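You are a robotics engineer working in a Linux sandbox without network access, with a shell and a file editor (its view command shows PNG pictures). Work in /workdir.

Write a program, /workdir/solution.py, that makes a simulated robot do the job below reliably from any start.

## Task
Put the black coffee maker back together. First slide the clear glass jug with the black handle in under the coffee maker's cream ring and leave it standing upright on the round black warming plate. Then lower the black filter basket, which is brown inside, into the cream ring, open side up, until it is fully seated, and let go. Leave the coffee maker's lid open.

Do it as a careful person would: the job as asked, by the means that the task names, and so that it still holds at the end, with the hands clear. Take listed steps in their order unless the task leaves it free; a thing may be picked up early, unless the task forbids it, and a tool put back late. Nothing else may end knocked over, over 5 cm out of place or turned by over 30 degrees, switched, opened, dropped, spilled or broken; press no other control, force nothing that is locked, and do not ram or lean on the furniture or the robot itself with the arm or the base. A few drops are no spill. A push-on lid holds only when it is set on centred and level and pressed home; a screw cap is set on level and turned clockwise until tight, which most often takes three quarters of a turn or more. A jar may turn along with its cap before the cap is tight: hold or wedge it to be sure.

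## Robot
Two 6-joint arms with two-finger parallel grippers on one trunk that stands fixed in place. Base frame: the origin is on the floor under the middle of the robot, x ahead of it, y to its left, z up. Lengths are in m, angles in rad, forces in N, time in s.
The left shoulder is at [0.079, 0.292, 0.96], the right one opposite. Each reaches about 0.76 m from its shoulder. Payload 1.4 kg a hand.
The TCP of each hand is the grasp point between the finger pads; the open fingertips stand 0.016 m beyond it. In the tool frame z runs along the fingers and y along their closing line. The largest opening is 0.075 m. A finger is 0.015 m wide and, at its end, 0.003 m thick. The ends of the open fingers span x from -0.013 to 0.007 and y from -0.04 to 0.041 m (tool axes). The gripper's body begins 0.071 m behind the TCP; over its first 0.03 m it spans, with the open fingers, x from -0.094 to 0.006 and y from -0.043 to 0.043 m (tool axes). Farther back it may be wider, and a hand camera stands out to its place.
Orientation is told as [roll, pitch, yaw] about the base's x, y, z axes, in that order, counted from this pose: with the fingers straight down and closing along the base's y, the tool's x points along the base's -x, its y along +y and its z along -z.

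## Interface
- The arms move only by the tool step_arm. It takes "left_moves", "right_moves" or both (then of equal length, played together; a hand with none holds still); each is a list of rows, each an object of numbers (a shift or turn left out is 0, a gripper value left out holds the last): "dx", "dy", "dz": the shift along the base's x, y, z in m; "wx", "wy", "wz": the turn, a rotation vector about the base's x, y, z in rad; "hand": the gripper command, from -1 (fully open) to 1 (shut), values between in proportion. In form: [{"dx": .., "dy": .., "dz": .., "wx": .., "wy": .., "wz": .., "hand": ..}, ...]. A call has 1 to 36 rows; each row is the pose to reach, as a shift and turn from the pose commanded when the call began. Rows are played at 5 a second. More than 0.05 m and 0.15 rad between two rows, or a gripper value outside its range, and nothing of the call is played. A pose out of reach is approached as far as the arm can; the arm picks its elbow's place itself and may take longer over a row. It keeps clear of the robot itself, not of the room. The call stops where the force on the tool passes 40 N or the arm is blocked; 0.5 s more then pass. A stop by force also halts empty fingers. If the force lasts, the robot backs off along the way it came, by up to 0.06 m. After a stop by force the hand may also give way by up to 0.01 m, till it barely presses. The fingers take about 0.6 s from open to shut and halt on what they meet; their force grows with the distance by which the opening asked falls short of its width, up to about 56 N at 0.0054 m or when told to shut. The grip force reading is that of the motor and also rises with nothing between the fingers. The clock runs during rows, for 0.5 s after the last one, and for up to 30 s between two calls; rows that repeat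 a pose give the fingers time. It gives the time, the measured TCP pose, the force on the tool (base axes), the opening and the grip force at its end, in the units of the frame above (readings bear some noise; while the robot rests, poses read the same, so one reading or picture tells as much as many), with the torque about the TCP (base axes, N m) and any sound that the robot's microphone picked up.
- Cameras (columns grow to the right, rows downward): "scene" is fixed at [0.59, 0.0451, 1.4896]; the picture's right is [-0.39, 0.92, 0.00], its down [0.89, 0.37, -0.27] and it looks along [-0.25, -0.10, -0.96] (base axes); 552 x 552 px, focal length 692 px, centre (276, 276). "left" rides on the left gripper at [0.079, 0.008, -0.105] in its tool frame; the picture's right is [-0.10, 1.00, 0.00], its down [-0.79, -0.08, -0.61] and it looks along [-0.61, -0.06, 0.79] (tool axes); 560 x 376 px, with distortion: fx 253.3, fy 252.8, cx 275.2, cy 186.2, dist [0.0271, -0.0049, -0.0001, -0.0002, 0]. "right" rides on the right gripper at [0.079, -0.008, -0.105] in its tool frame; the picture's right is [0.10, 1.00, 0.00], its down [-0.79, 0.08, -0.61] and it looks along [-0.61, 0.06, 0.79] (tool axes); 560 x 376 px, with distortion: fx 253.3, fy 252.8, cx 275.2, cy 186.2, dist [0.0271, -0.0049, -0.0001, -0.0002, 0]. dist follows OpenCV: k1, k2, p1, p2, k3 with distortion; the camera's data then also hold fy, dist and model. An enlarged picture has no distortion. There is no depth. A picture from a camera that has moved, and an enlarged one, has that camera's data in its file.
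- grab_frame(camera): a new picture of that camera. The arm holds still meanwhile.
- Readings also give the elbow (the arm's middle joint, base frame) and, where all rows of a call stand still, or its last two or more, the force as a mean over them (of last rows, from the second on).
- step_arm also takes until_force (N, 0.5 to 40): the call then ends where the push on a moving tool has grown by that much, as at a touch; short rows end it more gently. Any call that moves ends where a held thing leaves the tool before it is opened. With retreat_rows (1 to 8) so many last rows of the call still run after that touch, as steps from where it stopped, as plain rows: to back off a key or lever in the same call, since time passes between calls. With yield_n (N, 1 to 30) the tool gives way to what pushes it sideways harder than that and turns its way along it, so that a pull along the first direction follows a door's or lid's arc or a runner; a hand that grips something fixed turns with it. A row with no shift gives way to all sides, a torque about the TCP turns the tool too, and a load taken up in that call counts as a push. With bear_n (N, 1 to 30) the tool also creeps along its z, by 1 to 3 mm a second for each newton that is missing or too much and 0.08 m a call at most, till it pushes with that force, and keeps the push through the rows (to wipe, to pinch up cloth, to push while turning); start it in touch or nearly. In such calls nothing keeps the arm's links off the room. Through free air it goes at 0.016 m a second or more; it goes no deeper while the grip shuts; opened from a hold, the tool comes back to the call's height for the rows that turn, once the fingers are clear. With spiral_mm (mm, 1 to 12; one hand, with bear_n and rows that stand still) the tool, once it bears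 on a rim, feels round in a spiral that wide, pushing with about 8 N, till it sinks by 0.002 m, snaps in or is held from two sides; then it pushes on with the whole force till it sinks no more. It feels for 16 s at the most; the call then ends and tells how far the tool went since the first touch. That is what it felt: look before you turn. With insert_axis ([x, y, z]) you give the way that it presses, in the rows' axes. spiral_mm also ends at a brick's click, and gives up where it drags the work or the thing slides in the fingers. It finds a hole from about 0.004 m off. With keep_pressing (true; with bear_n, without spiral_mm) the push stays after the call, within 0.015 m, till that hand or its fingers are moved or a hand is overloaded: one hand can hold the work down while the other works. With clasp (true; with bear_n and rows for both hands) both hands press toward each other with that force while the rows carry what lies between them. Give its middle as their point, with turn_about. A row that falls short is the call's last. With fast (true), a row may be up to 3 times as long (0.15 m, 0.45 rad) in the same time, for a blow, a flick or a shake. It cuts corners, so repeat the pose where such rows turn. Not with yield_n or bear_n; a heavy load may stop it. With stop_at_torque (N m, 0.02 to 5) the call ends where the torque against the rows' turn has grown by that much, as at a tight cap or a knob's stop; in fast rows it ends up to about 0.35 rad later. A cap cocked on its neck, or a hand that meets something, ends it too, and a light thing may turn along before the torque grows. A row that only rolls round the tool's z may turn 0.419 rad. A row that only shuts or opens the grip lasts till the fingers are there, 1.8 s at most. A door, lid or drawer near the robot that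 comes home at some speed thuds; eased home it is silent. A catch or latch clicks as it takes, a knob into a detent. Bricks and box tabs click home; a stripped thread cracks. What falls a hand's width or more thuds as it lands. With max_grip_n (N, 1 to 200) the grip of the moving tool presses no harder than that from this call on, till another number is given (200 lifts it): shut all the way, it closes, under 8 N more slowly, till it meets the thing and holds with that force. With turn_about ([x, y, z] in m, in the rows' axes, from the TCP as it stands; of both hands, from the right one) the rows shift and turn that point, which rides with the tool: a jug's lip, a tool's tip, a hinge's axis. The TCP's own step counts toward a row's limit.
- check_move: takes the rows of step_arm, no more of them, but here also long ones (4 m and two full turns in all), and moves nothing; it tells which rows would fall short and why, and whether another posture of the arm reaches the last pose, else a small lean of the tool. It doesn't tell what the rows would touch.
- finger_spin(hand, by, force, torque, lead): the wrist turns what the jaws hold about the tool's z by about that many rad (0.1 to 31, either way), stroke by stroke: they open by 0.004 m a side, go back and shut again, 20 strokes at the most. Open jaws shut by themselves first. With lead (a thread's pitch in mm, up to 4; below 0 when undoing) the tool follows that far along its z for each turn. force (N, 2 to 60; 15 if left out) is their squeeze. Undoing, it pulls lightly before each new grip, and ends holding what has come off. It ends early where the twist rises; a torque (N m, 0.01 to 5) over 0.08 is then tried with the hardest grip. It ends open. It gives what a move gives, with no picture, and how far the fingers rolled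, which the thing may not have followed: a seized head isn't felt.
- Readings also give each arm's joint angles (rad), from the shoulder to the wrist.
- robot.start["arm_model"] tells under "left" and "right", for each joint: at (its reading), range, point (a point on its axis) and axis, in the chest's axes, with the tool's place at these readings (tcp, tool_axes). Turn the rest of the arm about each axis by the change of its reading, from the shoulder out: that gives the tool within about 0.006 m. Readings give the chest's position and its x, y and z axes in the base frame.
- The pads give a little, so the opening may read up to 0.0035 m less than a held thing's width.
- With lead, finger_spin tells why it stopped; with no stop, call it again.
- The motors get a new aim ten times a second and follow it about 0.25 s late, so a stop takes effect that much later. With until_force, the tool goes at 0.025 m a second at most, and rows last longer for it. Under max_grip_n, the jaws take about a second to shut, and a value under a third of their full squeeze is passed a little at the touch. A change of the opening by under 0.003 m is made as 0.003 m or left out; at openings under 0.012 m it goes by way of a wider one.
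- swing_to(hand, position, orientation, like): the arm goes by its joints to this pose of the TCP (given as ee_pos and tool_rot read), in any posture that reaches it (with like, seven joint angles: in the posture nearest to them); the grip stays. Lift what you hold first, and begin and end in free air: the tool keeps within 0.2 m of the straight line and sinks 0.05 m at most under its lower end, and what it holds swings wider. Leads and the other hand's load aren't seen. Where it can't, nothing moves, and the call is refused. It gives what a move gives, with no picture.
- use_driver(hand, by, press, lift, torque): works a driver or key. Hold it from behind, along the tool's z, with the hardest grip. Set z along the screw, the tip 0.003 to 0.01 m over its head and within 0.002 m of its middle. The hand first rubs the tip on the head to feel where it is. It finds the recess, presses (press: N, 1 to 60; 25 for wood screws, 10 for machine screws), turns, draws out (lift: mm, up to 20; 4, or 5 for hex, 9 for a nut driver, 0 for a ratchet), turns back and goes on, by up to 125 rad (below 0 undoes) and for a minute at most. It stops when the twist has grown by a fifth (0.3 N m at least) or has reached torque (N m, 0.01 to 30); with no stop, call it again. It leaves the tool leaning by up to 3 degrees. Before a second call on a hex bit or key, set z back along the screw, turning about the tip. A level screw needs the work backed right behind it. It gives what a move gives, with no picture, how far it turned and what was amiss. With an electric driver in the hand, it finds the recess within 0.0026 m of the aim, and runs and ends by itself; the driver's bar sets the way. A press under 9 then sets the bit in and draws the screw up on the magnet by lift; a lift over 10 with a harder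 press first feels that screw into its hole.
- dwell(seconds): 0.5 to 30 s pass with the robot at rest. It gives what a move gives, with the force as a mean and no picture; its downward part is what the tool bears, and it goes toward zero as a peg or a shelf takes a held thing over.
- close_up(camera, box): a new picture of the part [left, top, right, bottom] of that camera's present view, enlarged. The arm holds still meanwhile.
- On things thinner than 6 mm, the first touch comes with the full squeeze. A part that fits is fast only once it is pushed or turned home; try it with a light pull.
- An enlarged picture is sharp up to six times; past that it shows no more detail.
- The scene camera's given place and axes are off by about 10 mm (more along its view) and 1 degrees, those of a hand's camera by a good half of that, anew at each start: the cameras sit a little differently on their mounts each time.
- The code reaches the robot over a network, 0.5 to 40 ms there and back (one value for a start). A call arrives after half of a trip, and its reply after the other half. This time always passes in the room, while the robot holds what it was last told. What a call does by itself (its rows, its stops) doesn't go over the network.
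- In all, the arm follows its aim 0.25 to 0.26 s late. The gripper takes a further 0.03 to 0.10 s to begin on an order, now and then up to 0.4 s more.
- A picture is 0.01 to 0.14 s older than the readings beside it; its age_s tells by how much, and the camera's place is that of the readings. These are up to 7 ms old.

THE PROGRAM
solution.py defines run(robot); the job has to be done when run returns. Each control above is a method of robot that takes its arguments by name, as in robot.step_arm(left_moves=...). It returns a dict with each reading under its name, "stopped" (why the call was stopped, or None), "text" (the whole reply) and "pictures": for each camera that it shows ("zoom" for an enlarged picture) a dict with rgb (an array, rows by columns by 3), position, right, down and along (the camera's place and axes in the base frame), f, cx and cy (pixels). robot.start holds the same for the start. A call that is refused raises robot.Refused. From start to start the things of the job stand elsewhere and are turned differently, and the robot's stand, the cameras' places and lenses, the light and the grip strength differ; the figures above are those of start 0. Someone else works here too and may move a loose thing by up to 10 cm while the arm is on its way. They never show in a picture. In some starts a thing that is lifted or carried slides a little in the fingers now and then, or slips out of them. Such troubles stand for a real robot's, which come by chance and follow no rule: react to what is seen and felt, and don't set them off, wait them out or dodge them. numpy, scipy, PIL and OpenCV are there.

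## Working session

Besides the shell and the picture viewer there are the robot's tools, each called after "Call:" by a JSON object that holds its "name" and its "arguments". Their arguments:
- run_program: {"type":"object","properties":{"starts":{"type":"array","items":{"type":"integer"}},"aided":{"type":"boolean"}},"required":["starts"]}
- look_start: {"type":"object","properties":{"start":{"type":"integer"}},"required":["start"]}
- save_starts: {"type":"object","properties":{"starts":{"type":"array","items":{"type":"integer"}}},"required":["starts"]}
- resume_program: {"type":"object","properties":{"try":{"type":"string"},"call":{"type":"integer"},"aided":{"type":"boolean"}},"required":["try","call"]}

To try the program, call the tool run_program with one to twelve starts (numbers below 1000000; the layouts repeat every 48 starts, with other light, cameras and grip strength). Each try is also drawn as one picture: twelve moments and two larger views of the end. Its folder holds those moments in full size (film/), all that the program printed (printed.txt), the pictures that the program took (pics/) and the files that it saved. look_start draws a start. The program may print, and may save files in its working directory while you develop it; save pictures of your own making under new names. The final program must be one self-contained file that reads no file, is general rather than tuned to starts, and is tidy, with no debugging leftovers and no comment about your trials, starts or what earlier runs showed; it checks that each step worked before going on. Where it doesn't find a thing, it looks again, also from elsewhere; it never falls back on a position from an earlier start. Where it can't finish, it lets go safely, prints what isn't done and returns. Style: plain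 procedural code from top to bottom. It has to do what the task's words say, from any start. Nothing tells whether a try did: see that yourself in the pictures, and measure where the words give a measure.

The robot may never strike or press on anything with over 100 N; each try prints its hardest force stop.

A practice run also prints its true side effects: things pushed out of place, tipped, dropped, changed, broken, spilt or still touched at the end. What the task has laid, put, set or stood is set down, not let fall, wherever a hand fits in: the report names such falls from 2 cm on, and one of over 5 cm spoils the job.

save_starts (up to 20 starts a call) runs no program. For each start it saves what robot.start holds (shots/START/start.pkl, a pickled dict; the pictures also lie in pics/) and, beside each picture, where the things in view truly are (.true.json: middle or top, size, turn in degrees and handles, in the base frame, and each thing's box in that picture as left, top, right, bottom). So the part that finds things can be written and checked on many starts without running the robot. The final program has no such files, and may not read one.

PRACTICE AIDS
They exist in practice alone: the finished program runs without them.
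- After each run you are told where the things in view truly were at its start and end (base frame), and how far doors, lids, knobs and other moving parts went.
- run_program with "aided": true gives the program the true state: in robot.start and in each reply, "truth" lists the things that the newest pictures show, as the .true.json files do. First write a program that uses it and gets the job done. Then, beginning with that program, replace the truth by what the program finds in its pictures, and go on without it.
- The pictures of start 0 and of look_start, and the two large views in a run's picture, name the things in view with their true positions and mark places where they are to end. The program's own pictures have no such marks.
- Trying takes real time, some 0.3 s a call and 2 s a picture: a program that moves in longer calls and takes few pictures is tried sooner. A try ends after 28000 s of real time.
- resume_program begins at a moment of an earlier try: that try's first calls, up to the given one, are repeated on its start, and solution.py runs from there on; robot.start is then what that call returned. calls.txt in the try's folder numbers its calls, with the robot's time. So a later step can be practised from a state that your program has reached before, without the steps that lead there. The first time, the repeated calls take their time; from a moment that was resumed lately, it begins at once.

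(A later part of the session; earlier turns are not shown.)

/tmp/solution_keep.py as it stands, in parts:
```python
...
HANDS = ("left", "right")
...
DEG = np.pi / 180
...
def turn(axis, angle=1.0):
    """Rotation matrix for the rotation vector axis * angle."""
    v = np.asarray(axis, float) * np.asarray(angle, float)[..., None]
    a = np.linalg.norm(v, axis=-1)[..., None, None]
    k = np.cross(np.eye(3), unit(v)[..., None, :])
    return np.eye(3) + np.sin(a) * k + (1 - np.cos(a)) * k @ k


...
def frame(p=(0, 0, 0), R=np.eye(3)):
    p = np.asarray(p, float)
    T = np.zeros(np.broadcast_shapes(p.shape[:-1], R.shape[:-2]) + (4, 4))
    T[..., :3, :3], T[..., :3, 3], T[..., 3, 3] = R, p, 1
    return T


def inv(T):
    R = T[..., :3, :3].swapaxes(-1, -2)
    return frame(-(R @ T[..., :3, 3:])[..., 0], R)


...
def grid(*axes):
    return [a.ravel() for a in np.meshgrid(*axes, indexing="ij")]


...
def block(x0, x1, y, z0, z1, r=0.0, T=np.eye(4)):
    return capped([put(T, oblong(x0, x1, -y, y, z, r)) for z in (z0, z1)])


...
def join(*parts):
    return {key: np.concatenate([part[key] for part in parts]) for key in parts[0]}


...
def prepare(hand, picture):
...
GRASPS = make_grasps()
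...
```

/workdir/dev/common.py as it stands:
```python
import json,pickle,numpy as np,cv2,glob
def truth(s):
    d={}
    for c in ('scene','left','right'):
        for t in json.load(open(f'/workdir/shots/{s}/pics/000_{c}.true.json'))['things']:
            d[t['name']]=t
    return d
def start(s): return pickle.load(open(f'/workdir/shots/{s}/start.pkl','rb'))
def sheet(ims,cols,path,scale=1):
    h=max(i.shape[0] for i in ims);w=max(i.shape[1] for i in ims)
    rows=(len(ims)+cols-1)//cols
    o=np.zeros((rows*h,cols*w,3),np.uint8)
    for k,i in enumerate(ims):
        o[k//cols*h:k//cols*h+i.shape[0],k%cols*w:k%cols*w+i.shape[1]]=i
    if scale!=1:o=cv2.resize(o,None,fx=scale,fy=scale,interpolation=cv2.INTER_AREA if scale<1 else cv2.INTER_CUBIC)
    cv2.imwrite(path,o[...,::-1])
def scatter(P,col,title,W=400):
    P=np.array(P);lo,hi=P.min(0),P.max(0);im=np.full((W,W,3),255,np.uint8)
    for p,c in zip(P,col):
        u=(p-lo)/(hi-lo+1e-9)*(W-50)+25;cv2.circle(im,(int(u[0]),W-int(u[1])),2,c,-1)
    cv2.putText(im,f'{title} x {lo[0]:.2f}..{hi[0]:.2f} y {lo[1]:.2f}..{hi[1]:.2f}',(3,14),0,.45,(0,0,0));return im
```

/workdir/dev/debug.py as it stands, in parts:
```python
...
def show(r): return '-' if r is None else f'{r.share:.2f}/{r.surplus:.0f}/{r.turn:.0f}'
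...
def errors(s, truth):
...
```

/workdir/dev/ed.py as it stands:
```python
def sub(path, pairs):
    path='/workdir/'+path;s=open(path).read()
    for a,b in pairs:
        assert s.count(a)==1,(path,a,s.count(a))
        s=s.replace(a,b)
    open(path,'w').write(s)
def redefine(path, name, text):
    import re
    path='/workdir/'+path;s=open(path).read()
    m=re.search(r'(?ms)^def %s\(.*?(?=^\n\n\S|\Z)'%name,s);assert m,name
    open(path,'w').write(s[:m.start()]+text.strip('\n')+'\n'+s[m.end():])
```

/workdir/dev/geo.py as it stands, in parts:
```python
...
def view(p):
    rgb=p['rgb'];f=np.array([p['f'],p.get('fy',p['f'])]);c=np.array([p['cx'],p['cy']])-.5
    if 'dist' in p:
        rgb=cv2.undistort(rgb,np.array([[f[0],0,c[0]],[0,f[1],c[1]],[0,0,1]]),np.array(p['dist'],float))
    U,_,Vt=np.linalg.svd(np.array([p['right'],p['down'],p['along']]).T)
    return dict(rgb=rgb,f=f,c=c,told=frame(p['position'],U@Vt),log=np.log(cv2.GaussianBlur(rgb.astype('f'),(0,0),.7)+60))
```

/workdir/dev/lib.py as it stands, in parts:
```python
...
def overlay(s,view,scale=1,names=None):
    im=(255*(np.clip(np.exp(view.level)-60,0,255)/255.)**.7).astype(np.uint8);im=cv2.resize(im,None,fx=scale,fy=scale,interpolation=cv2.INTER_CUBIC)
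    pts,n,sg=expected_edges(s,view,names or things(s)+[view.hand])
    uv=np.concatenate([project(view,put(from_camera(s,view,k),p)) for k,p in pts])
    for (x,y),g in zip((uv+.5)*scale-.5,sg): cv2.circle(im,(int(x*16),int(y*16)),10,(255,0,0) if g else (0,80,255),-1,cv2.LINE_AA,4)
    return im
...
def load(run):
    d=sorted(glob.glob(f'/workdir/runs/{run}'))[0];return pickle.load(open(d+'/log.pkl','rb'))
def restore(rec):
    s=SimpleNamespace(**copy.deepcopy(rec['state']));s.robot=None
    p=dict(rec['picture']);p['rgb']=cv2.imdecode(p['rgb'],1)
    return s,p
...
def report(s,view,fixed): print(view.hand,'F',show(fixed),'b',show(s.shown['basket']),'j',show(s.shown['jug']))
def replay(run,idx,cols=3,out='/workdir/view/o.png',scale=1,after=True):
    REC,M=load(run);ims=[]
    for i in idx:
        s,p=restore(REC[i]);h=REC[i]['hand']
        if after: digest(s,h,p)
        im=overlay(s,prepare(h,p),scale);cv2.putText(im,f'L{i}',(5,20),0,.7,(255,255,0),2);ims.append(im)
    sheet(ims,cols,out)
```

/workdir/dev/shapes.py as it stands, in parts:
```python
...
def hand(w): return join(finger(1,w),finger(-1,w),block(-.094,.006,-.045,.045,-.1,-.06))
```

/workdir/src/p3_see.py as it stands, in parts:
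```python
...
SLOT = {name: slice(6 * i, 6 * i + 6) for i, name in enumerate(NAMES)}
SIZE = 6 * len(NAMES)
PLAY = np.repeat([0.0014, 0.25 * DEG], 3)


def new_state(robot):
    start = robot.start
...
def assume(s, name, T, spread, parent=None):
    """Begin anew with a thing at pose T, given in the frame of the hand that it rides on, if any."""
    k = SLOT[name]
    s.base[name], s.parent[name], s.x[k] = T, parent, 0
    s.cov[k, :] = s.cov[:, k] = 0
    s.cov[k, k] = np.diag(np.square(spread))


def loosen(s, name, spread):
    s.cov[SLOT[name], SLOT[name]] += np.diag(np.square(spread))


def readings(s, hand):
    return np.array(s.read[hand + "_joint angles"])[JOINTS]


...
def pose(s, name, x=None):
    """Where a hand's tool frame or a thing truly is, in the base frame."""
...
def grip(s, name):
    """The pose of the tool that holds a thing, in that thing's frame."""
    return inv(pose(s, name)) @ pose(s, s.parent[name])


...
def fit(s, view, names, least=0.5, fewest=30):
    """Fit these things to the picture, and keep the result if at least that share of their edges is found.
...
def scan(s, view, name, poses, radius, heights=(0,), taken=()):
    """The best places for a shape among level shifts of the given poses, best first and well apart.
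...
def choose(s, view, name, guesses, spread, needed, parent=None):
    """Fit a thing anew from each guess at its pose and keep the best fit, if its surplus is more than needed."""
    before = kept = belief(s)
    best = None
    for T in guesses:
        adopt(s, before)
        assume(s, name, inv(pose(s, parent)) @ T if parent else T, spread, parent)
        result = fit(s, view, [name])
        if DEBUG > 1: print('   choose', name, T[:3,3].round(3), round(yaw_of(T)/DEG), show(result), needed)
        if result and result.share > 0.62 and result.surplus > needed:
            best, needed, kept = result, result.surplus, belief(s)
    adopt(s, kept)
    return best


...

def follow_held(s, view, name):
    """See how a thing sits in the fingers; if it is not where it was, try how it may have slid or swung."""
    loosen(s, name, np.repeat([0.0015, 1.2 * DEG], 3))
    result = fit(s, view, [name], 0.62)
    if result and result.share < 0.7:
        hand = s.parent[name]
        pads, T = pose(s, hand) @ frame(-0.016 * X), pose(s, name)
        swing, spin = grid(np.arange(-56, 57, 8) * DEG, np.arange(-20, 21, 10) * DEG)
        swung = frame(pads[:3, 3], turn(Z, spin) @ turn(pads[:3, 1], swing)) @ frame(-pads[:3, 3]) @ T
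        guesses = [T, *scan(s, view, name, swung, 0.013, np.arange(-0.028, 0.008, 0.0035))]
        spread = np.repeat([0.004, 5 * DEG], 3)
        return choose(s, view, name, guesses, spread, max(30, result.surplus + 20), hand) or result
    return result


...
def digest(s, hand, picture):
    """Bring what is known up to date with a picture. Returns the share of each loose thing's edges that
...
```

```bash
cd /workdir; cat runs/022_start*/printed.txt; grep -n "Jh\|PLAN\|Setb\|w 0.01" runs/021_start22/log.txt | cut -c1-150 | sed -n 1,110p
```

```text
variant 0 w 0.0143 1/-1 1/-1 1/0 1/-1 1/-1 1/-1
variant 1 w 0.0138 1/1 1/1 1/1 1/1 1/1 1/1
variant 2 w 0.0122 2/-2 2/-2 2/-1 4/-2 4/-1 4/-0
variant 0 w 0.0143 0/-2 8/-2 9/-0 9/-1 9/-1 10/-2
variant 1 w 0.0151 39/-4
Setback 5 stopped in row 7 (left hand): the held thing left the tool; 
variant 2 w 0.0122 2/-3 2/-3 2/-2 2/-2 2/-2 2/-2
real 1169 cpu 97
Setback 1 the jug is not where it was
variant 1 w 0.0137 1/1 1/2 0/1 1/1 0/1 0/1
variant 2 w 0.0125 4/-2 4/-2 7/-2 7/-2 7/-1 7/-1
variant 0 w 0.0144 1/-1 1/-1 1/-1 1/-1 1/-1 1/-1
Setback 5 stopped in row 8 (left hand): the held thing left the tool; 
real 834 cpu 85
variant 0 w 0.0144 7/0 7/1 7/1 7/1 7/1 7/1
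variant 1 w 0.0137 0/0 0/-1 0/-0 0/1 0/-0 0/1
Setback 3 the left arm fell 0.058 m short
real 545 cpu 67
Setback 1 the jug is not where it was
Setback 2 stopped in row 5 (left hand): the held thing left the tool; 
variant 2 w 0.0137 3/14 2/14 3/15 2/14 3/15 2/15
variant 0 w 0.0146 0/-3 0/-2 0/-2 1/-2 1/-2 1/-2
variant 1 w 0.0136 1/-2 0/-2 0/0 0/-1 1/-1 1/-1
variant 2 w 0.0123 0/-1 3/-0 3/-1 3/-0 3/1 3/1
real 978 cpu 109
11:PLAN jug 3.5 left #7 az0 p52 [ 0.382 -0.218] 120
16:Setback: the jug is not where it was
21:PLAN jug 0.6 left #0 az0 p20 home
30:  m l8 [1 0 2] 0.8 F [  3  -3 -11] w 0.0148 
31:L14 c27 r F0.78/303/26 b- j0.88/217/31 M[3 1]1 Jh[ 6 -1 0]1 t1/0 B[3 1 0]0 t0/0
32:L15 c28 l F0.28/-46/14 b- j0.83/118/32 M[3 1]1 Jh[ 6 -1 1]1 t1/0 B[3 2 0]0 t0/0
33:  m l8 [ 0 -2  4] 0.8 F [ 2 -2 -6] w 0.0148 
34:L16 c30 l F- b- j0.80/114/27 M[3 1]1 Jh[10 -2 4]1 t1/1 B[3 2 0]0 t0/0
35:  m l9 [-1  2 -1] 0.3 F [ 0 -3 -7] w 0.0148 
36:L17 c32 l F- b- j0.83/122/25 M[3 1]1 Jh[ 6 -4 3]1 t0/0 B[3 2 0]0 t0/0
37:  m l8 [1 1 1] 0.4 F [ 0 -1 -5] w 0.0146 
38:L18 c34 l F0.87/94/57 b- j0.79/110/3 M[3 1]0 Jh[ 5 -8 4]2 t1/5 B[3 2 0]0 t0/0
39:  m l8 [-1  0  2] 0.3 F [1 0 1] w 0.0146 
40:L19 c36 l F0.72/89/53 b0.89/61/0 j0.74/92/1 M[3 1]-0 Jh[ 3 -8 3]2 t2/5 B[2 2 0]0 t0/0
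41:  m l9 [ 2 -1  2] 1.5 F [1 0 0] w 0.0146 
43:L20 c39 r F0.78/258/38 b- j0.85/173/-7 M[3 1]0 Jh[-2 -1 -2]18 t9/8 B[2 2 0]0 t0/0
44:L21 c40 l F0.73/179/35 b- j0.71/63/-6 M[3 1]1 Jh[-3 -4 0]18 t9/9 B[3 2 0]0 t0/0
45:Setback: the jug cannot be set down as it is held now
47:L22 c42 r F0.78/255/51 b0.90/138/15 j0.77/170/-30 M[3 1]1 Jh[-3 -5 1]18 t9/9 B[ 4 -1 0]0 t0/0
48:L23 c43 l F0.73/167/32 b- j0.77/92/-2 M[3 1]1 Jh[-1 -3 1]11 t10/9 B[ 4 -1 1]0 t0/0
49:PLAN jug 0.8 left #0 az0 p20 home
51:  m l10 [1 0 0] 0.7 F [-1 -2 -5] w 0.0146 
53:L24 c47 r F0.76/242/29 b- j0.76/147/1 M[3 1]1 Jh[-2 0 -7]16 t39/42 B[ 4 -1 1]0 t0/0
54:L25 c48 l F0.78/184/127 b- j0.64/34/-24 M[3 1]1 Jh[-3 1 -6]16 t39/42 B[ 4 -1 1]0 t0/0
55:Setback: the jug cannot be set down as it is held now
57:L26 c50 r F0.80/320/44 b0.93/144/15 j0.77/155/-3 M[3 1]1 Jh[-3 2 -6]16 t41/42 B[4 0 1]0 t0/0
58:L27 c51 l F0.79/188/129 b- j0.65/35/-17 M[3 1]1 Jh[-3 2 -5]16 t41/42 B[4 0 1]0 t0/0
59:PLAN jug inf left #0 az0 p20 home
61:  m l8 [-4 -2  2] 1.0 F [-1  2 -2] w 0.0143 
62:L28 c54 l F0.69/69/62 b- j0.55/10/-11 M[3 1]0 Jh[-2 -2 -4]16 t42/47 B[4 0 1]0 t0/0
63:  m l9 [-2  0 -1] 0.4 F [ 1  0 -6] w 0.0143 
64:L29 c56 l F- b- j0.46/-8/-13 M[3 1]0 Jh[ 3 -5 -2]19 t45/53 B[4 0 1]0 t0/0
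65:  m l9 [ 3 -1  3] 1.0 F [ 0  0 -7] w 0.0143 
66:L30 c58 l F- b- j0.51/2/-11 M[3 1]0 Jh[ 5 -6 0]19 t47/56 B[4 0 1]0 t0/0
67:  m l10 [ 3 -3  7] 1.2 F [0 1 2] w 0.0143 
68:L31 c60 l F- b- j0.51/2/-10 M[3 1]0 Jh[ 7 -7 3]17 t48/57 B[4 0 1]0 t0/0
69:  m l10 [ 1 -1  4] 0.4 F [-2  5  2] w 0.0143 
70:  m l20 [ 10 -24  35] 6.9 F [0 0 4] w 0.0143 
71:Setback: the left arm fell 0.043 m short
73:L32 c64 r F0.88/342/49 b0.97/104/16 j0.73/60/2 M[3 1]1 Jh[ 5 -4 -5]14 t49/53 B[4 0 1]1 t0/0
74:L33 c65 l F- b- j0.53/7/-23 M[3 1]1 Jh[ 5 -4 -5]14 t49/53 B[4 0 1]1 t0/0
75:PLAN jug inf left #0 az0 p20 home
77:  m l7 [ -5  15 -24] 4.9 F [-1  4  4] w 0.0143 
78:  m l20 [  8 -20  29] 6.9 F [0 0 7] w 0.0143 
79:  m l20 [ -1   6 -21] 2.8 F [ 1 -2  4] w 0.0141 
80:L34 c70 l F0.39/-25/0 b- j0.68/48/23 M[3 1]1 Jh[ -4 9 -19]-3 t3/4 B[4 0 1]1 t0/0
81:  m l5 [ -5  19 -18] 3.5 F [ 2  0 -2] w 0.0141 
82:  m l4 [-11  15 -17] 4.1 F [0 2 0] w 0.0141 
83:  m l4 [ -8  10 -16] 3.8 F [-2  1 -4] w 0.0141 
84:  m l8 [-5  5 -9] 2.2 F [-1  0  0] w 0.0141 
85:  m l4 [ -5   6 -10] 2.3 F [ 1  0 -2] w 0.0141 
93:PLAN jug 0.7 left #2 az0 p25 home
104:  m l8 [-2  1 -1] 0.2 F [ 1 -1 -8] w 0.0146 
105:L43 c96 r F0.82/401/45 b0.95/77/0 j0.84/172/7 M[2 2]0 Jh[ 4 -1 1]1 t0/1 B[3 1 1]1 t0/0
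106:L44 c97 l F0.54/8/0 b- j0.78/101/32 M[2 2]0 Jh[ 5 -2 1]2 t1/1 B[3 1 1]1 t0/0
107:  m l2 [ 3 -4  7] 1.1 F [0 0 1] w 0.0146 
108:  m l2 [ 3 -4  6] 1.4 F [-1  0  2] w 0.0144 
109:  m l8 [-5  5 -8] 1.4 F [ 0  0 -7] w 0.0144 
110:L45 c101 l F- b- j0.82/95/19 M[2 2]0 Jh[ 5 -2 1]1 t17/18 B[3 1 1]1 t0/0
111:Setback: the jug has slid in the fingers
113:L46 c103 r F0.82/310/57 b0.99/95/14 j0.82/120/14 M[2 2]0 Jh[ 3 -2 1]0 t18/19 B[3 1 0]1 t0/0
114:L47 c104 l F- b- j0.78/85/20 M[2 2]0 Jh[ 4 -1 1]1 t18/19 B[3 1 0]1 t0/0
115:PLAN jug inf left #0 az0 p20 home
117:  m l5 [-1 -1  0] 0.5 F [-1  0  2] w 0.0144 
118:  m l19 [ 8 -8 12] 3.3 F [0 1 2] w 0.0144 
119:L48 c108 l F0.52/4/0 b- j0.79/108/10 M[2 2]0 Jh[ 2 -3 0]0 t4/6 B[3 1 0]1 t0/0
120:  m l5 [ 6 -3  5] 1.0 F [ 0 -2  5] w 0.0144 
121:  m l2 [ 5 -4  5] 1.1 F [ 3 -1  8] w 0.0144 
122:  m l2 [ 4 -4  5] 1.0 F [ 3 -1  8] w 0.0144 
123:  m l5 [  7 -10   9] 1.9 F [ 5 -1 15] w 0.0144 
124:  m l5 [ 5 -9  8] 1.9 F [ 7 -1 20] w 0.0144 
132:PLAN jug 1.1 left #4 az0 p30 home
141:  m l8 [ 3 -1  0] 0.7 F [-1  0 -9] w 0.0144 
142:L57 c132 r F0.84/342/105 b0.91/111/0 j0.83/159/2 M[1 2]0 Jh[4 2 1]-0 t0/0 B[3 2 1]0 t0/0
143:L58 c133 l F0.75/43/0 b- j0.79/100/21 M[1 2]0 Jh[ 3 -1 2]0 t1/0 B[3 1 1]0 t0/0
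145:Setback: stopped in row 8 (left hand): the held thing left the tool; the commanded pose is now the measured one
```

```bash
cd /workdir; cp -r src src_v4; cat > /tmp/e1.py <<'E'
exec(open('/workdir/dev/ed.py').read())
# A: doubt about a hold is told at the pads
sub('src/p3_see.py',[
('''PLAY = np.repeat([0.0014, 0.25 * DEG], 3)
''','''PLAY = np.repeat([0.0014, 0.25 * DEG], 3)
PADS = frame(-0.016 * X)        # the middle of the pads' contact, in the tool frame
SLIDE = np.array([0.002, 0.0005, 0.002, 0.8 * DEG, 2 * DEG, 0.8 * DEG])     # how a thing may shift and turn there
'''),
('''def readings(s, hand):''','''def slacken(s, name, times):
    """Add doubt about how a held thing sits between the pads."""
    pads = grip(s, name) @ PADS
    R = pads[:3, :3]
    root = np.block([[R, np.cross(pads[:3, 3], R.T).T], [0 * R, R]]) * times * SLIDE
    s.cov[SLOT[name], SLOT[name]] += root @ root.T


def readings(s, hand):'''),
('''        assume(s, name, inv(pose(s, parent)) @ T if parent else T, spread, parent)
''','''        assume(s, name, inv(pose(s, parent)) @ T if parent else T, spread, parent)
        if parent:
            slacken(s, name, 2.5)
'''),
('''    loosen(s, name, np.repeat([0.0015, 1.2 * DEG], 3))
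''','''    slacken(s, name, 1)
'''),
('''pose(s, hand) @ frame(-0.016 * X), pose''','''pose(s, hand) @ PADS, pose'''),
('''        spread = np.repeat([0.004, 5 * DEG], 3)
        return choose''','''        spread = np.repeat([0.0015, 1.2 * DEG], 3)
        return choose'''),
])
E
python /tmp/e1.py; cat > /tmp/t1.py <<'E'
exec(open('/workdir/dev/lib.py').read())
exec(open('/workdir/dev/debug.py').read().split('def errors')[1].split('def report')[0].join(['def errors','']))
import sys
def chain(run,a,b):
    REC,M=load(run);s,p=restore(REC[a])
    for i in range(a,b+1):
        s2,p=restore(REC[i]);h=REC[i]['hand']
        # carry over the held thing's belief only
        if i>a and s2.parent['jug'] and s.parent['jug']:
            s2.x,s2.cov,s2.base=s.x.copy(),s.cov.copy(),dict(s.base)
            for hh in HANDS:
                if np.abs(readings(s,hh)-readings(s2,hh)).max()>.01: loosen(s2,hh+' play',PLAY*.6)
        s=s2;print(i,end=' ');digest(s,h,p);print('      ',errors(s,REC[i]['truth']))
chain(sys.argv[1],int(sys.argv[2]),int(sys.argv[3]))
E
python /tmp/t1.py 021_start22 14 33 | paste - - | cut -c1-140
```

```text
14        M[3 1]1 Jh[6 0 0]1 t1/0 B[3 1 0]0 t0/0	15        M[3 1]1 Jh[ 6 -1 1]1 t1/0 B[3 1 0]0 t0/0
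16        M[3 1]1 Jh[ 9 -3 4]1 t2/1 B[3 1 0]0 t0/0	17        M[3 1]1 Jh[ 6 -4 2]1 t2/0 B[3 1 0]0 t0/0
18        M[3 1]0 Jh[ 4 -4 1]1 t3/5 B[3 1 0]0 t0/0	19        M[3 1]0 Jh[ 2 -4 2]2 t3/5 B[3 1 0]0 t0/0
20        M[3 1]0 Jh[ 4 -2 -1]2 t7/8 B[3 1 1]0 t0/0	21        M[3 1]1 Jh[ 3 -2 1]1 t8/9 B[3 1 1]0 t0/0
22        M[3 2]1 Jh[ 2 -1 1]1 t9/9 B[ 4 -1 1]0 t0/0	23        M[3 2]1 Jh[ 3 -2 2]1 t9/9 B[ 4 -1 1]0 t0/0
24        M[3 2]1 Jh[7 0 3]-7 t48/42 B[ 4 -1 1]0 t0/0	25        M[3 1]1 Jh[8 0 4]-7 t48/42 B[ 4 -1 1]0 t0/0
26        M[3 1]1 Jh[ 8 -8 8]-7 t44/42 B[4 0 1]0 t0/0	27        M[3 1]1 Jh[ 8 -8 8]-7 t44/42 B[4 0 1]0 t0/0
28        M[3 1]0 Jh[ 8 -13 8]-7 t44/47 B[4 0 1]0 t0/0	29        M[3 1]0 Jh[ 11 -18 9]-6 t47/53 B[4 0 1]0 t0/0
30        M[3 1]0 Jh[ 13 -19 11]-6 t50/56 B[4 0 1]0 t0/0	31        M[3 1]0 Jh[ 18 -18 14]-8 t52/57 B[4 0 1]0 t0/0
32        M[2 1]1 Jh[ 5 -1 -1]-0 t52/53 B[4 1 1]1 t0/0	33        M[2 1]1 Jh[11 0 3]3 t51/53 B[4 1 1]1 t0/0
```

```bash
cd /workdir; cat > /tmp/t1.py <<'E'
exec(open('/workdir/dev/lib.py').read())
exec(open('/workdir/dev/debug.py').read().split('def errors')[1].split('def report')[0].join(['def errors','']))
import sys
DEBUG=int(sys.argv[4]) if len(sys.argv)>4 else 1
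def report(s,view,fixed): print(view.hand[0],'j',show(s.shown['jug']),end=' ')
def chain(run,a,b):
    REC,M=load(run);s,p=restore(REC[a]);ims=[]
    for i in range(a,b+1):
        s2,p=restore(REC[i]);h=REC[i]['hand']
        # carry over the held thing's belief only
        if i>a and s2.parent['jug'] and s.parent['jug']:
            s2.x,s2.cov,s2.base=s.x.copy(),s.cov.copy(),dict(s.base)
            for hh in HANDS:
                if np.abs(readings(s,hh)-readings(s2,hh)).max()>.01: loosen(s2,hh+' play',PLAY*.6)
        s=s2;print(i,end=' ');digest(s,h,p);print(errors(s,REC[i]['truth']).split(' B')[0], (grip(s,'jug')@PADS)[:3,3].round(3))
        im=overlay(s,prepare(h,p),1,['jug']);cv2.putText(im,f'L{i}',(5,20),0,.7,(255,255,0),2);ims.append(im)
    sheet(ims[-9:],3,'/workdir/view/o.png')
chain(sys.argv[1],int(sys.argv[2]),int(sys.argv[3]))
E
python /tmp/t1.py 021_start22 20 32 | cut -c1-140
```

```text
20 r j 0.77/132/-6 M[3 1]0 Jh[ 3 -3 -1]3 t7/8 [ 0.09  -0.001  0.101]
21 l j 0.75/91/7 M[3 1]1 Jh[ 3 -2 1]1 t8/9 [ 0.088 -0.001  0.099]
22 r j 0.83/196/10 M[3 2]1 Jh[ 2 -1 1]1 t9/9 [ 0.088 -0.001  0.099]
23 l j 0.79/101/12 M[3 2]1 Jh[ 3 -2 2]1 t9/9 [ 0.088 -0.001  0.098]
24 r j 0.73/115/4 M[3 2]1 Jh[10 -6 9]-7 t47/42 [0.085 0.007 0.085]
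25 l j 0.58/14/-12 M[3 1]1 Jh[10 -6 10]-7 t47/42 [0.084 0.007 0.084]
26 r j 0.73/129/-2 M[3 1]1 Jh[ 9 -10 10]-7 t43/42 [0.086 0.005 0.085]
27 l j 0.61/21/-16 M[3 1]1 Jh[ 10 -10 10]-7 t43/42 [0.085 0.005 0.085]
28 l j 0.49/-1/-14 M[2 1]0 Jh[ 10 -16 11]-7 t43/47 [0.085 0.005 0.085]
29 l j 0.51/1/-13 M[2 1]0 Jh[ 12 -20 11]-6 t47/53 [0.085 0.005 0.085]
30 l j 0.56/9/-4 M[2 1]0 Jh[ 14 -22 13]-7 t50/56 [0.085 0.005 0.085]
31 l j 0.46/-7/-16 M[2 1]0 Jh[ 19 -20 16]-9 t51/57 [0.085 0.005 0.085]
32 r j 0.81/87/14 M[2 1]1 Jh[ 7 1 -6]0 t53/53 [ 0.091 -0.003  0.107]
```

View /workdir/view/o.png

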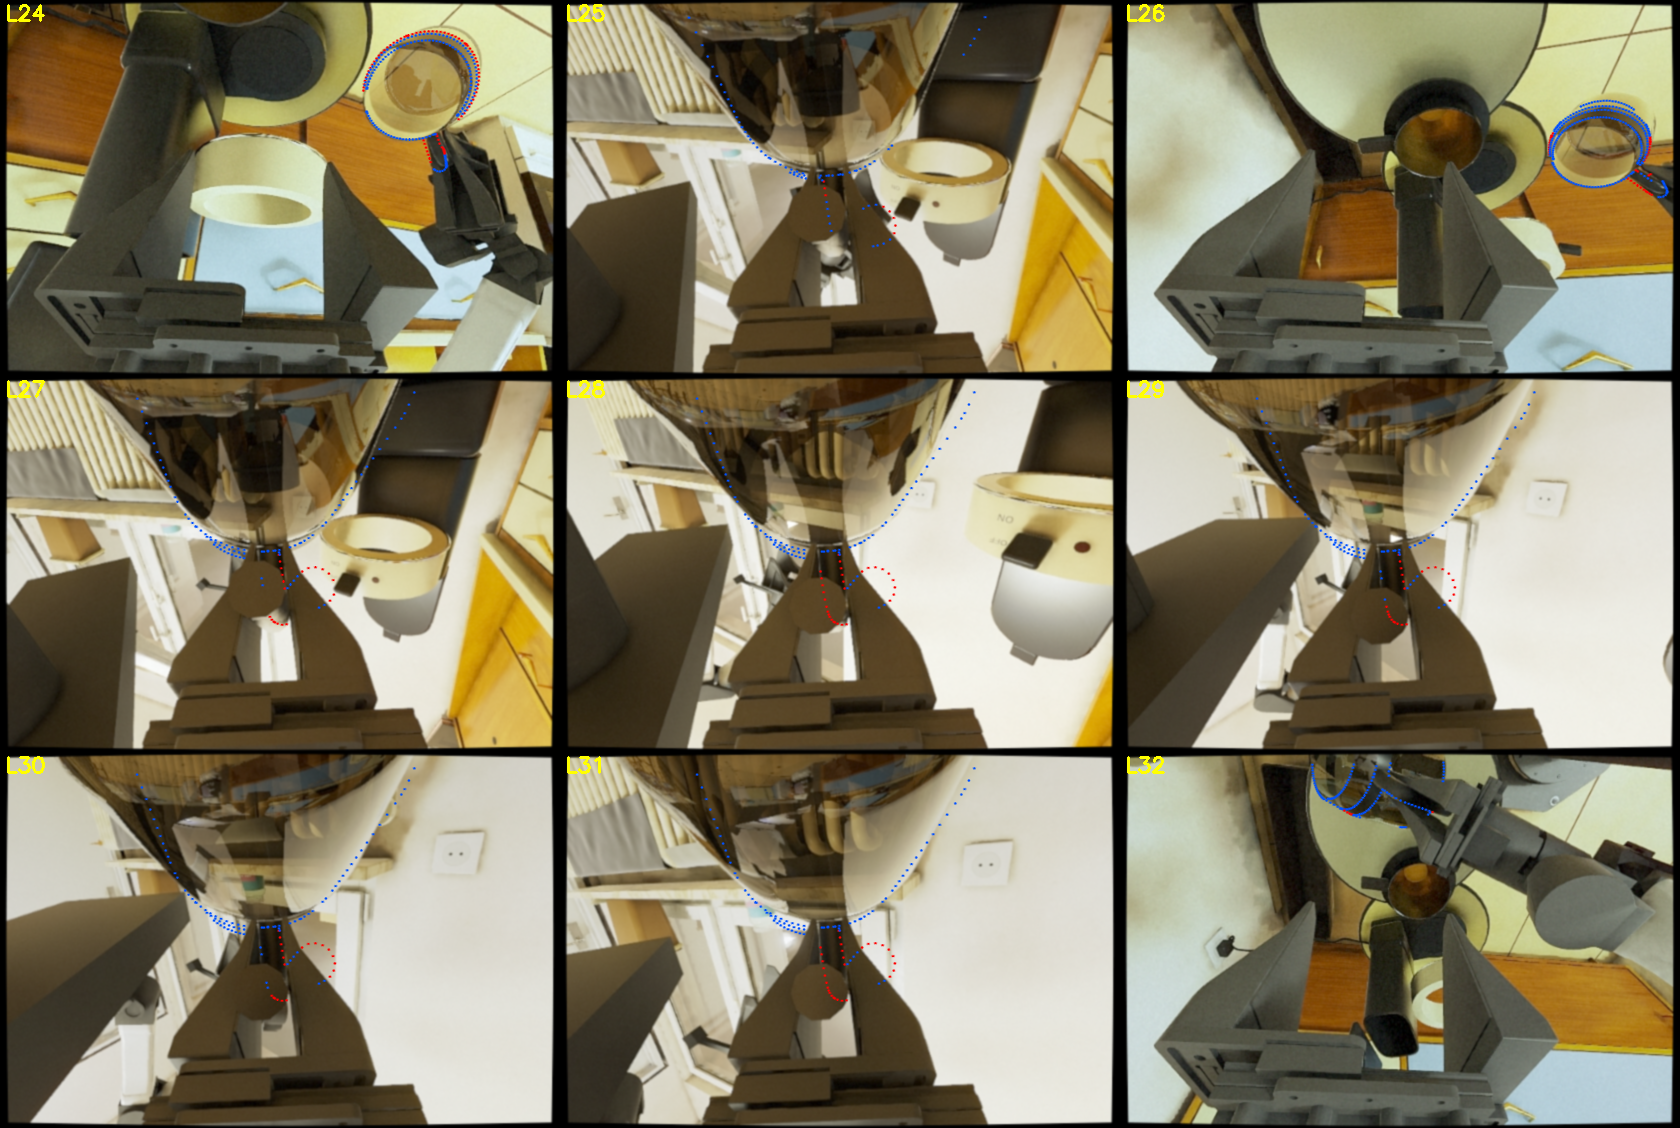

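```bash
cd /workdir; cat > /tmp/e2.py <<'E'
exec(open('/workdir/dev/ed.py').read())
redefine('src/p3_see.py','follow_held','''
def swung(grasp, angle):
    """What becomes of a tool's pose in a thing's frame when the thing swings between the pads."""
    return grasp @ PADS @ frame(R=turn(Y, angle)) @ inv(PADS)


def follow_held(s, view, name):
    """See how a thing sits in the fingers; if it is not where it was, try how it may have slid or swung."""
    slacken(s, name, 1)
    result = fit(s, view, [name], 0.62)
    if result and result.share < 0.7:
        hand = s.parent[name]
        swing, spin = grid(np.arange(-70, 71, 5) * DEG, np.arange(-8, 9, 8) * DEG)
        grasps = swung(GRASPS[name][0][s.grasp_number], swing)
        grasps[:, :3, :3] = turn(Z, spin) @ grasps[:, :3, :3]
        guesses = scan(s, view, name, pose(s, hand) @ inv(grasps), 0.007, np.arange(-0.028, 0.008, 0.0035))
        return choose(s, view, name, [pose(s, name), *guesses], np.repeat([0.0015, 1.2 * DEG], 3),
                      max(30, result.surplus + 20), hand) or result
    return result
''')
E
python /tmp/e2.py; python /tmp/t1.py 021_start22 20 32 | cut -c1-140; for r in 019_start22 021_start31 019_start20 019_start27 022_start20; do echo $r; grep "Jh" runs/$r/log.txt | awk '{print $1, $0}' | sed -E 's/^(L[0-9]+) L[0-9]+ c[0-9]+ (.).* Jh\[[^]]*\]-?[0-9]+ (t[0-9]+\/[0-9]+).*/\1\2\3/' | tr '\n' ' '; echo; done
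```

```text
20 r j 0.77/132/-6 M[3 1]0 Jh[ 3 -3 -1]3 t7/8 [ 0.09  -0.001  0.101]
21 l j 0.75/91/7 M[3 1]1 Jh[ 3 -2 1]1 t8/9 [ 0.088 -0.001  0.099]
22 r j 0.83/196/10 M[3 2]1 Jh[ 2 -1 1]1 t9/9 [ 0.088 -0.001  0.099]
23 l j 0.79/101/12 M[3 2]1 Jh[ 3 -2 2]1 t9/9 [ 0.088 -0.001  0.098]
24 r j 0.85/180/12 M[3 2]1 Jh[ 1 1 -2]-1 t42/42 [0.084 0.002 0.104]
25 l j 0.72/42/-7 M[3 1]1 Jh[ 1 3 -2]-1 t43/42 [0.084 0.003 0.103]
26 r j 0.82/196/22 M[3 1]1 Jh[ 1 4 -3]-1 t42/42 [0.083 0.003 0.105]
27 l j 0.73/42/-11 M[3 1]1 Jh[ 2 4 -3]-1 t42/42 [0.082 0.003 0.105]
28 l j 0.63/28/-12 M[3 1]0 Jh[ 2 2 -3]-2 t45/47 [0.082 0.003 0.105]
29 l j 0.84/52/0 M[3 1]0 Jh[ 7 6 -2]1 t53/53 [0.081 0.001 0.108]
30 l j 0.85/40/3 M[3 1]0 Jh[9 5 0]1 t54/56 [0.081 0.001 0.109]
31 l j 0.78/34/-1 M[3 1]0 Jh[9 5 4]-0 t55/57 [0.081 0.001 0.109]
32 r j 0.82/80/23 M[2 1]1 Jh[6 0 1]-1 t52/53 [0.083 0.001 0.107]
019_start22
L14rt1/0 L15lt1/0 L16lt1/1 L17lt1/0 L18lt1/38 L19lt0/39 L20rt1/39 L21lt1/39 L22rt31/39 L23lt41/39 L24lt40/38 L25lt41/39 L26lt41/40 L27lt8/13 L36rt0/0 L37lt1/0 L38lt1/0 L39lt2/2 L40rt2/2 L41lt2/2 L42lt1/1 L43lt1/1 L44rt1/0 L45lt1/0 
021_start31
L16lt1/0 L17rt0/0 L18lt15/15 L19rt16/15 L28rt0/0 L29lt0/0 L30lt1/1 L31lt40/37 L32rt38/37 L33lt38/37 L34lt36/35 L35lt5/7 L83rt0/0 L84lt1/0 L85lt0/2 L86lt1/2 L87lt1/2 L88rt3/4 L89lt3/4 L90lt0/1 L91lt0/2 L92rt1/2 L93lt1/2 
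019_start20
L8lt1/0 L9rt1/0 L10rt1/1 L11lt20/22 L12rt20/22 L13rt20/22 L14lt19/22 L15rt15/17 L16rt15/16 L25rt1/1 L26lt0/1 L27lt1/2 L28lt0/3 L29lt7/6 L30rt7/6 L31lt7/6 L32lt0/1 L33lt4/14 L34rt8/6 L35lt7/6 L36rt2/2 L37lt1/2 L38lt0/1 L39lt0/1 L40rt4/8 L41lt5/8 
019_start27
L8lt0/0 L9rt0/0 L10rt1/1 L11lt1/4 L12rt0/4 L21rt4/4 L22lt4/4 L23lt1/1 L24lt1/1 L25lt16/17 L26rt17/17 L27lt17/17 L28lt14/14 L29lt21/23 L30lt5/5 L39rt0/0 L40lt0/0 L41lt1/1 L42lt1/1 L43rt1/0 L44lt1/0 L45lt0/1 L46lt1/2 L47rt1/1 L48lt2/1 
022_start20
L8lt1/1 L9rt1/1 L10lt0/1 L11rt1/1 L19rt1/0 L20lt1/0 L21rt1/1 L22rt1/1 L23rt1/1 L24rt1/1 L25rt1/1 L26rt1/1 L27lt1/2 L35rt1/0 L36lt1/0 L37rt1/1 L38rt1/1 L39rt1/1 L40rt1/1 L41rt1/1 L42rt1/1 L43lt0/1 L51rt1/0 L52lt1/0 L53rt2/2 L54rt2/2 L55rt2/2 L56rt3/4 L57rt3/4 L58rt3/4 L59lt0/0 L67rt1/0 L68lt1/0 L69rt1/0 L70rt8/8 L71rt8/9 L72rt8/9 L73rt9/9 L74rt10/10 L75lt1/1 L83rt1/0 L84lt1/0 L85rt5/39 L92rt0/0 L93lt1/0 L94rt1/1 L95lt1/1 L103rt0/0 L104lt0/0 L105rt2/2 L106rt2/2 L107rt2/2 L108rt1/2 L109rt2/2 L110rt2/2 L111lt1/0 
```

```bash
cd /workdir; for a in "019_start22 16 26" "021_start31 16 19" "021_start31 29 34" "019_start20 9 16" "019_start20 26 35" "019_start27 23 29" "022_start20 83 85"; do echo $a; python /tmp/t1.py $a | cut -c1-140; done
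```

```text
019_start22 16 26
16 l j 0.87/130/26 M[3 1]1 Jh[10 -2 5]1 t3/1 [ 0.086 -0.001  0.1  ]
17 l j 0.77/94/7 M[3 1]1 Jh[ 7 -4 2]1 t2/0 [ 0.087 -0.     0.101]
18 l j 0.71/47/16 M[3 1]0 Jh[2 0 1]1 t45/38 [ 0.082 -0.001  0.095]
19 l j 0.73/55/12 M[3 1]0 Jh[-1 1 -2]0 t39/39 [ 0.081 -0.     0.101]
20 r j 0.83/179/-1 M[3 2]0 Jh[ 1 2 -3]1 t39/39 [0.081 0.    0.102]
21 l j 0.81/70/13 M[3 2]1 Jh[ 1 2 -3]1 t39/39 [0.08  0.001 0.103]
22 r j 0.84/205/17 M[3 2]1 Jh[ 1 4 -3]1 t40/39 [0.08  0.001 0.103]
23 l j 0.82/73/18 M[3 2]1 Jh[ 1 2 -2]1 t39/39 [0.08  0.001 0.103]
24 l j 0.67/38/12 M[3 2]0 Jh[ 2 1 -2]-0 t38/38 [0.08  0.    0.103]
25 l j 0.66/38/7 M[3 2]0 Jh[ 6 2 -2]1 t40/39 [0.08  0.001 0.104]
26 l j 0.73/53/7 M[3 2]0 Jh[9 0 1]1 t40/40 [0.081 0.001 0.103]
021_start31 16 19
16 l j 0.72/121/10 M[1 2]0 Jh[ 1 0 -1]0 t1/0 [0.073 0.    0.108]
17 r j 0.85/118/35 M[1 2]0 Jh[1 2 1]-0 t2/0 [0.074 0.    0.105]
18 l j 0.73/138/28 M[1 2]0 Jh[ 1 -3 -3]-2 t16/15 [ 0.079 -0.001  0.105]
19 r j 0.73/84/9 M[1 2]-0 Jh[5 1 1]-0 t15/15 [0.079 0.    0.102]
021_start31 29 34
29 l j 0.83/101/21 M[1 1]0 Jh[4 1 0]1 t0/0 [ 0.085 -0.     0.102]
30 l j 0.85/113/31 M[1 1]0 Jh[5 2 0]1 t1/1 [ 0.085 -0.     0.102]
31 l j 0.67/40/6 M[1 1]-0 Jh[ 2 2 -6]-1 t41/37 [ 0.086 -0.001  0.104]
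32 r j 0.74/95/1 M[1 1]-0 Jh[ 4 1 -1]-1 t37/37 [ 0.083 -0.001  0.102]
33 l j 0.81/74/16 M[1 1]-0 Jh[4 2 0]0 t37/37 [ 0.081 -0.     0.102]
34 l j 0.78/69/14 M[1 1]-0 Jh[3 0 1]-0 t36/35 [ 0.081 -0.     0.102]
019_start20 9 16
9 r j 0.93/118/36 M[4 3]1 Jh[5 1 1]1 t1/0 [0.074 0.    0.105]
10 r j 0.91/116/32 M[4 3]0 Jh[6 3 1]0 t1/1 [0.073 0.    0.105]
11 l j 0.78/105/27 M[4 4]0 Jh[ 4 -9 0]-0 t20/22 [ 0.082 -0.002  0.105]
12 r j 0.79/111/14 M[4 3]0 Jh[ 8 -1 1]0 t23/22 [0.079 0.002 0.101]
13 r j 0.76/98/11 M[4 3]0 Jh[ 9 -1 1]0 t23/22 [0.079 0.002 0.101]
14 l j 0.75/45/2 M[4 3]1 Jh[ 8 -2 1]0 t22/22 [0.079 0.001 0.101]
15 r j 0.80/117/10 M[4 3]1 Jh[ 8 -1 1]0 t18/17 [0.077 0.001 0.102]
16 r j 0.78/97/6 M[4 3]1 Jh[9 1 3]1 t15/16 [0.075 0.001 0.102]
019_start20 26 35
26 l j 0.76/87/26 M[4 3]0 Jh[ 7 -1 2]1 t1/1 [ 0.085 -0.001  0.1  ]
27 l j 0.76/84/19 M[4 3]1 Jh[8 0 3]1 t0/2 [ 0.085 -0.001  0.101]
28 l j 0.83/105/23 M[4 3]1 Jh[9 3 2]1 t2/3 [ 0.084 -0.001  0.101]
29 l j 0.83/94/33 M[4 3]1 Jh[3 2 0]1 t6/6 [ 0.082 -0.     0.101]
30 r j 0.83/181/13 M[3 4]1 Jh[2 4 0]2 t6/6 [ 0.084 -0.     0.1  ]
31 l j 0.76/74/20 M[3 4]1 Jh[3 3 1]2 t6/6 [ 0.083 -0.     0.101]
32 l j 0.71/57/12 M[3 4]1 Jh[6 4 1]1 t0/1 [ 0.084 -0.     0.101]
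33 l j 0.67/36/4 M[3 3]0 Jh[17 10 5]-0 t9/14 [0.089 0.003 0.098]
34 r j 0.88/215/26 M[3 4]1 Jh[ 2 8 -3]2 t9/6 [0.088 0.003 0.101]
35 l j 0.85/92/39 M[3 3]0 Jh[-2 1 0]1 t7/6 [ 0.08 -0.    0.1 ]
019_start27 23 29
23 l j 0.76/96/20 M[-3 -2]-1 Jh[-7 -1 3]-1 t1/1 [ 0.085 -0.001  0.098]
24 l j 0.84/128/26 M[-4 -2]-1 Jh[-3 2 1]-1 t1/1 [ 0.085 -0.001  0.1  ]
25 l j 0.78/81/32 M[-3 -2]-1 Jh[-5 4 1]-2 t17/17 [ 0.08  -0.     0.101]
26 r j 0.86/158/20 M[-4 -2]-1 Jh[-5 5 0]-2 t17/17 [0.081 0.    0.101]
27 l j 0.83/96/31 M[-4 -2]-1 Jh[-6 5 0]-2 t17/17 [ 0.079 -0.     0.101]
28 l j 0.82/99/34 M[-4 -2]-1 Jh[-5 5 0]-1 t15/14 [ 0.08  -0.     0.102]
29 l j 0.76/78/-3 M[-4 -2]-1 Jh[-7 -3 -1]-2 t21/23 [ 0.082 -0.     0.101]
022_start20 83 85
83 r j 0.83/182/14 M[2 4]1 Jh[ 8 3 -1]0 t0/0 [0.069 0.001 0.093]
84 l j 0.74/76/17 M[2 4]1 Jh[7 2 1]1 t2/0 [0.07  0.    0.093]
85 r j 0.69/100/22 M[2 4]1 Jh[ 1 -5 6]-6 t41/39 [ 0.089 -0.006  0.116]
```

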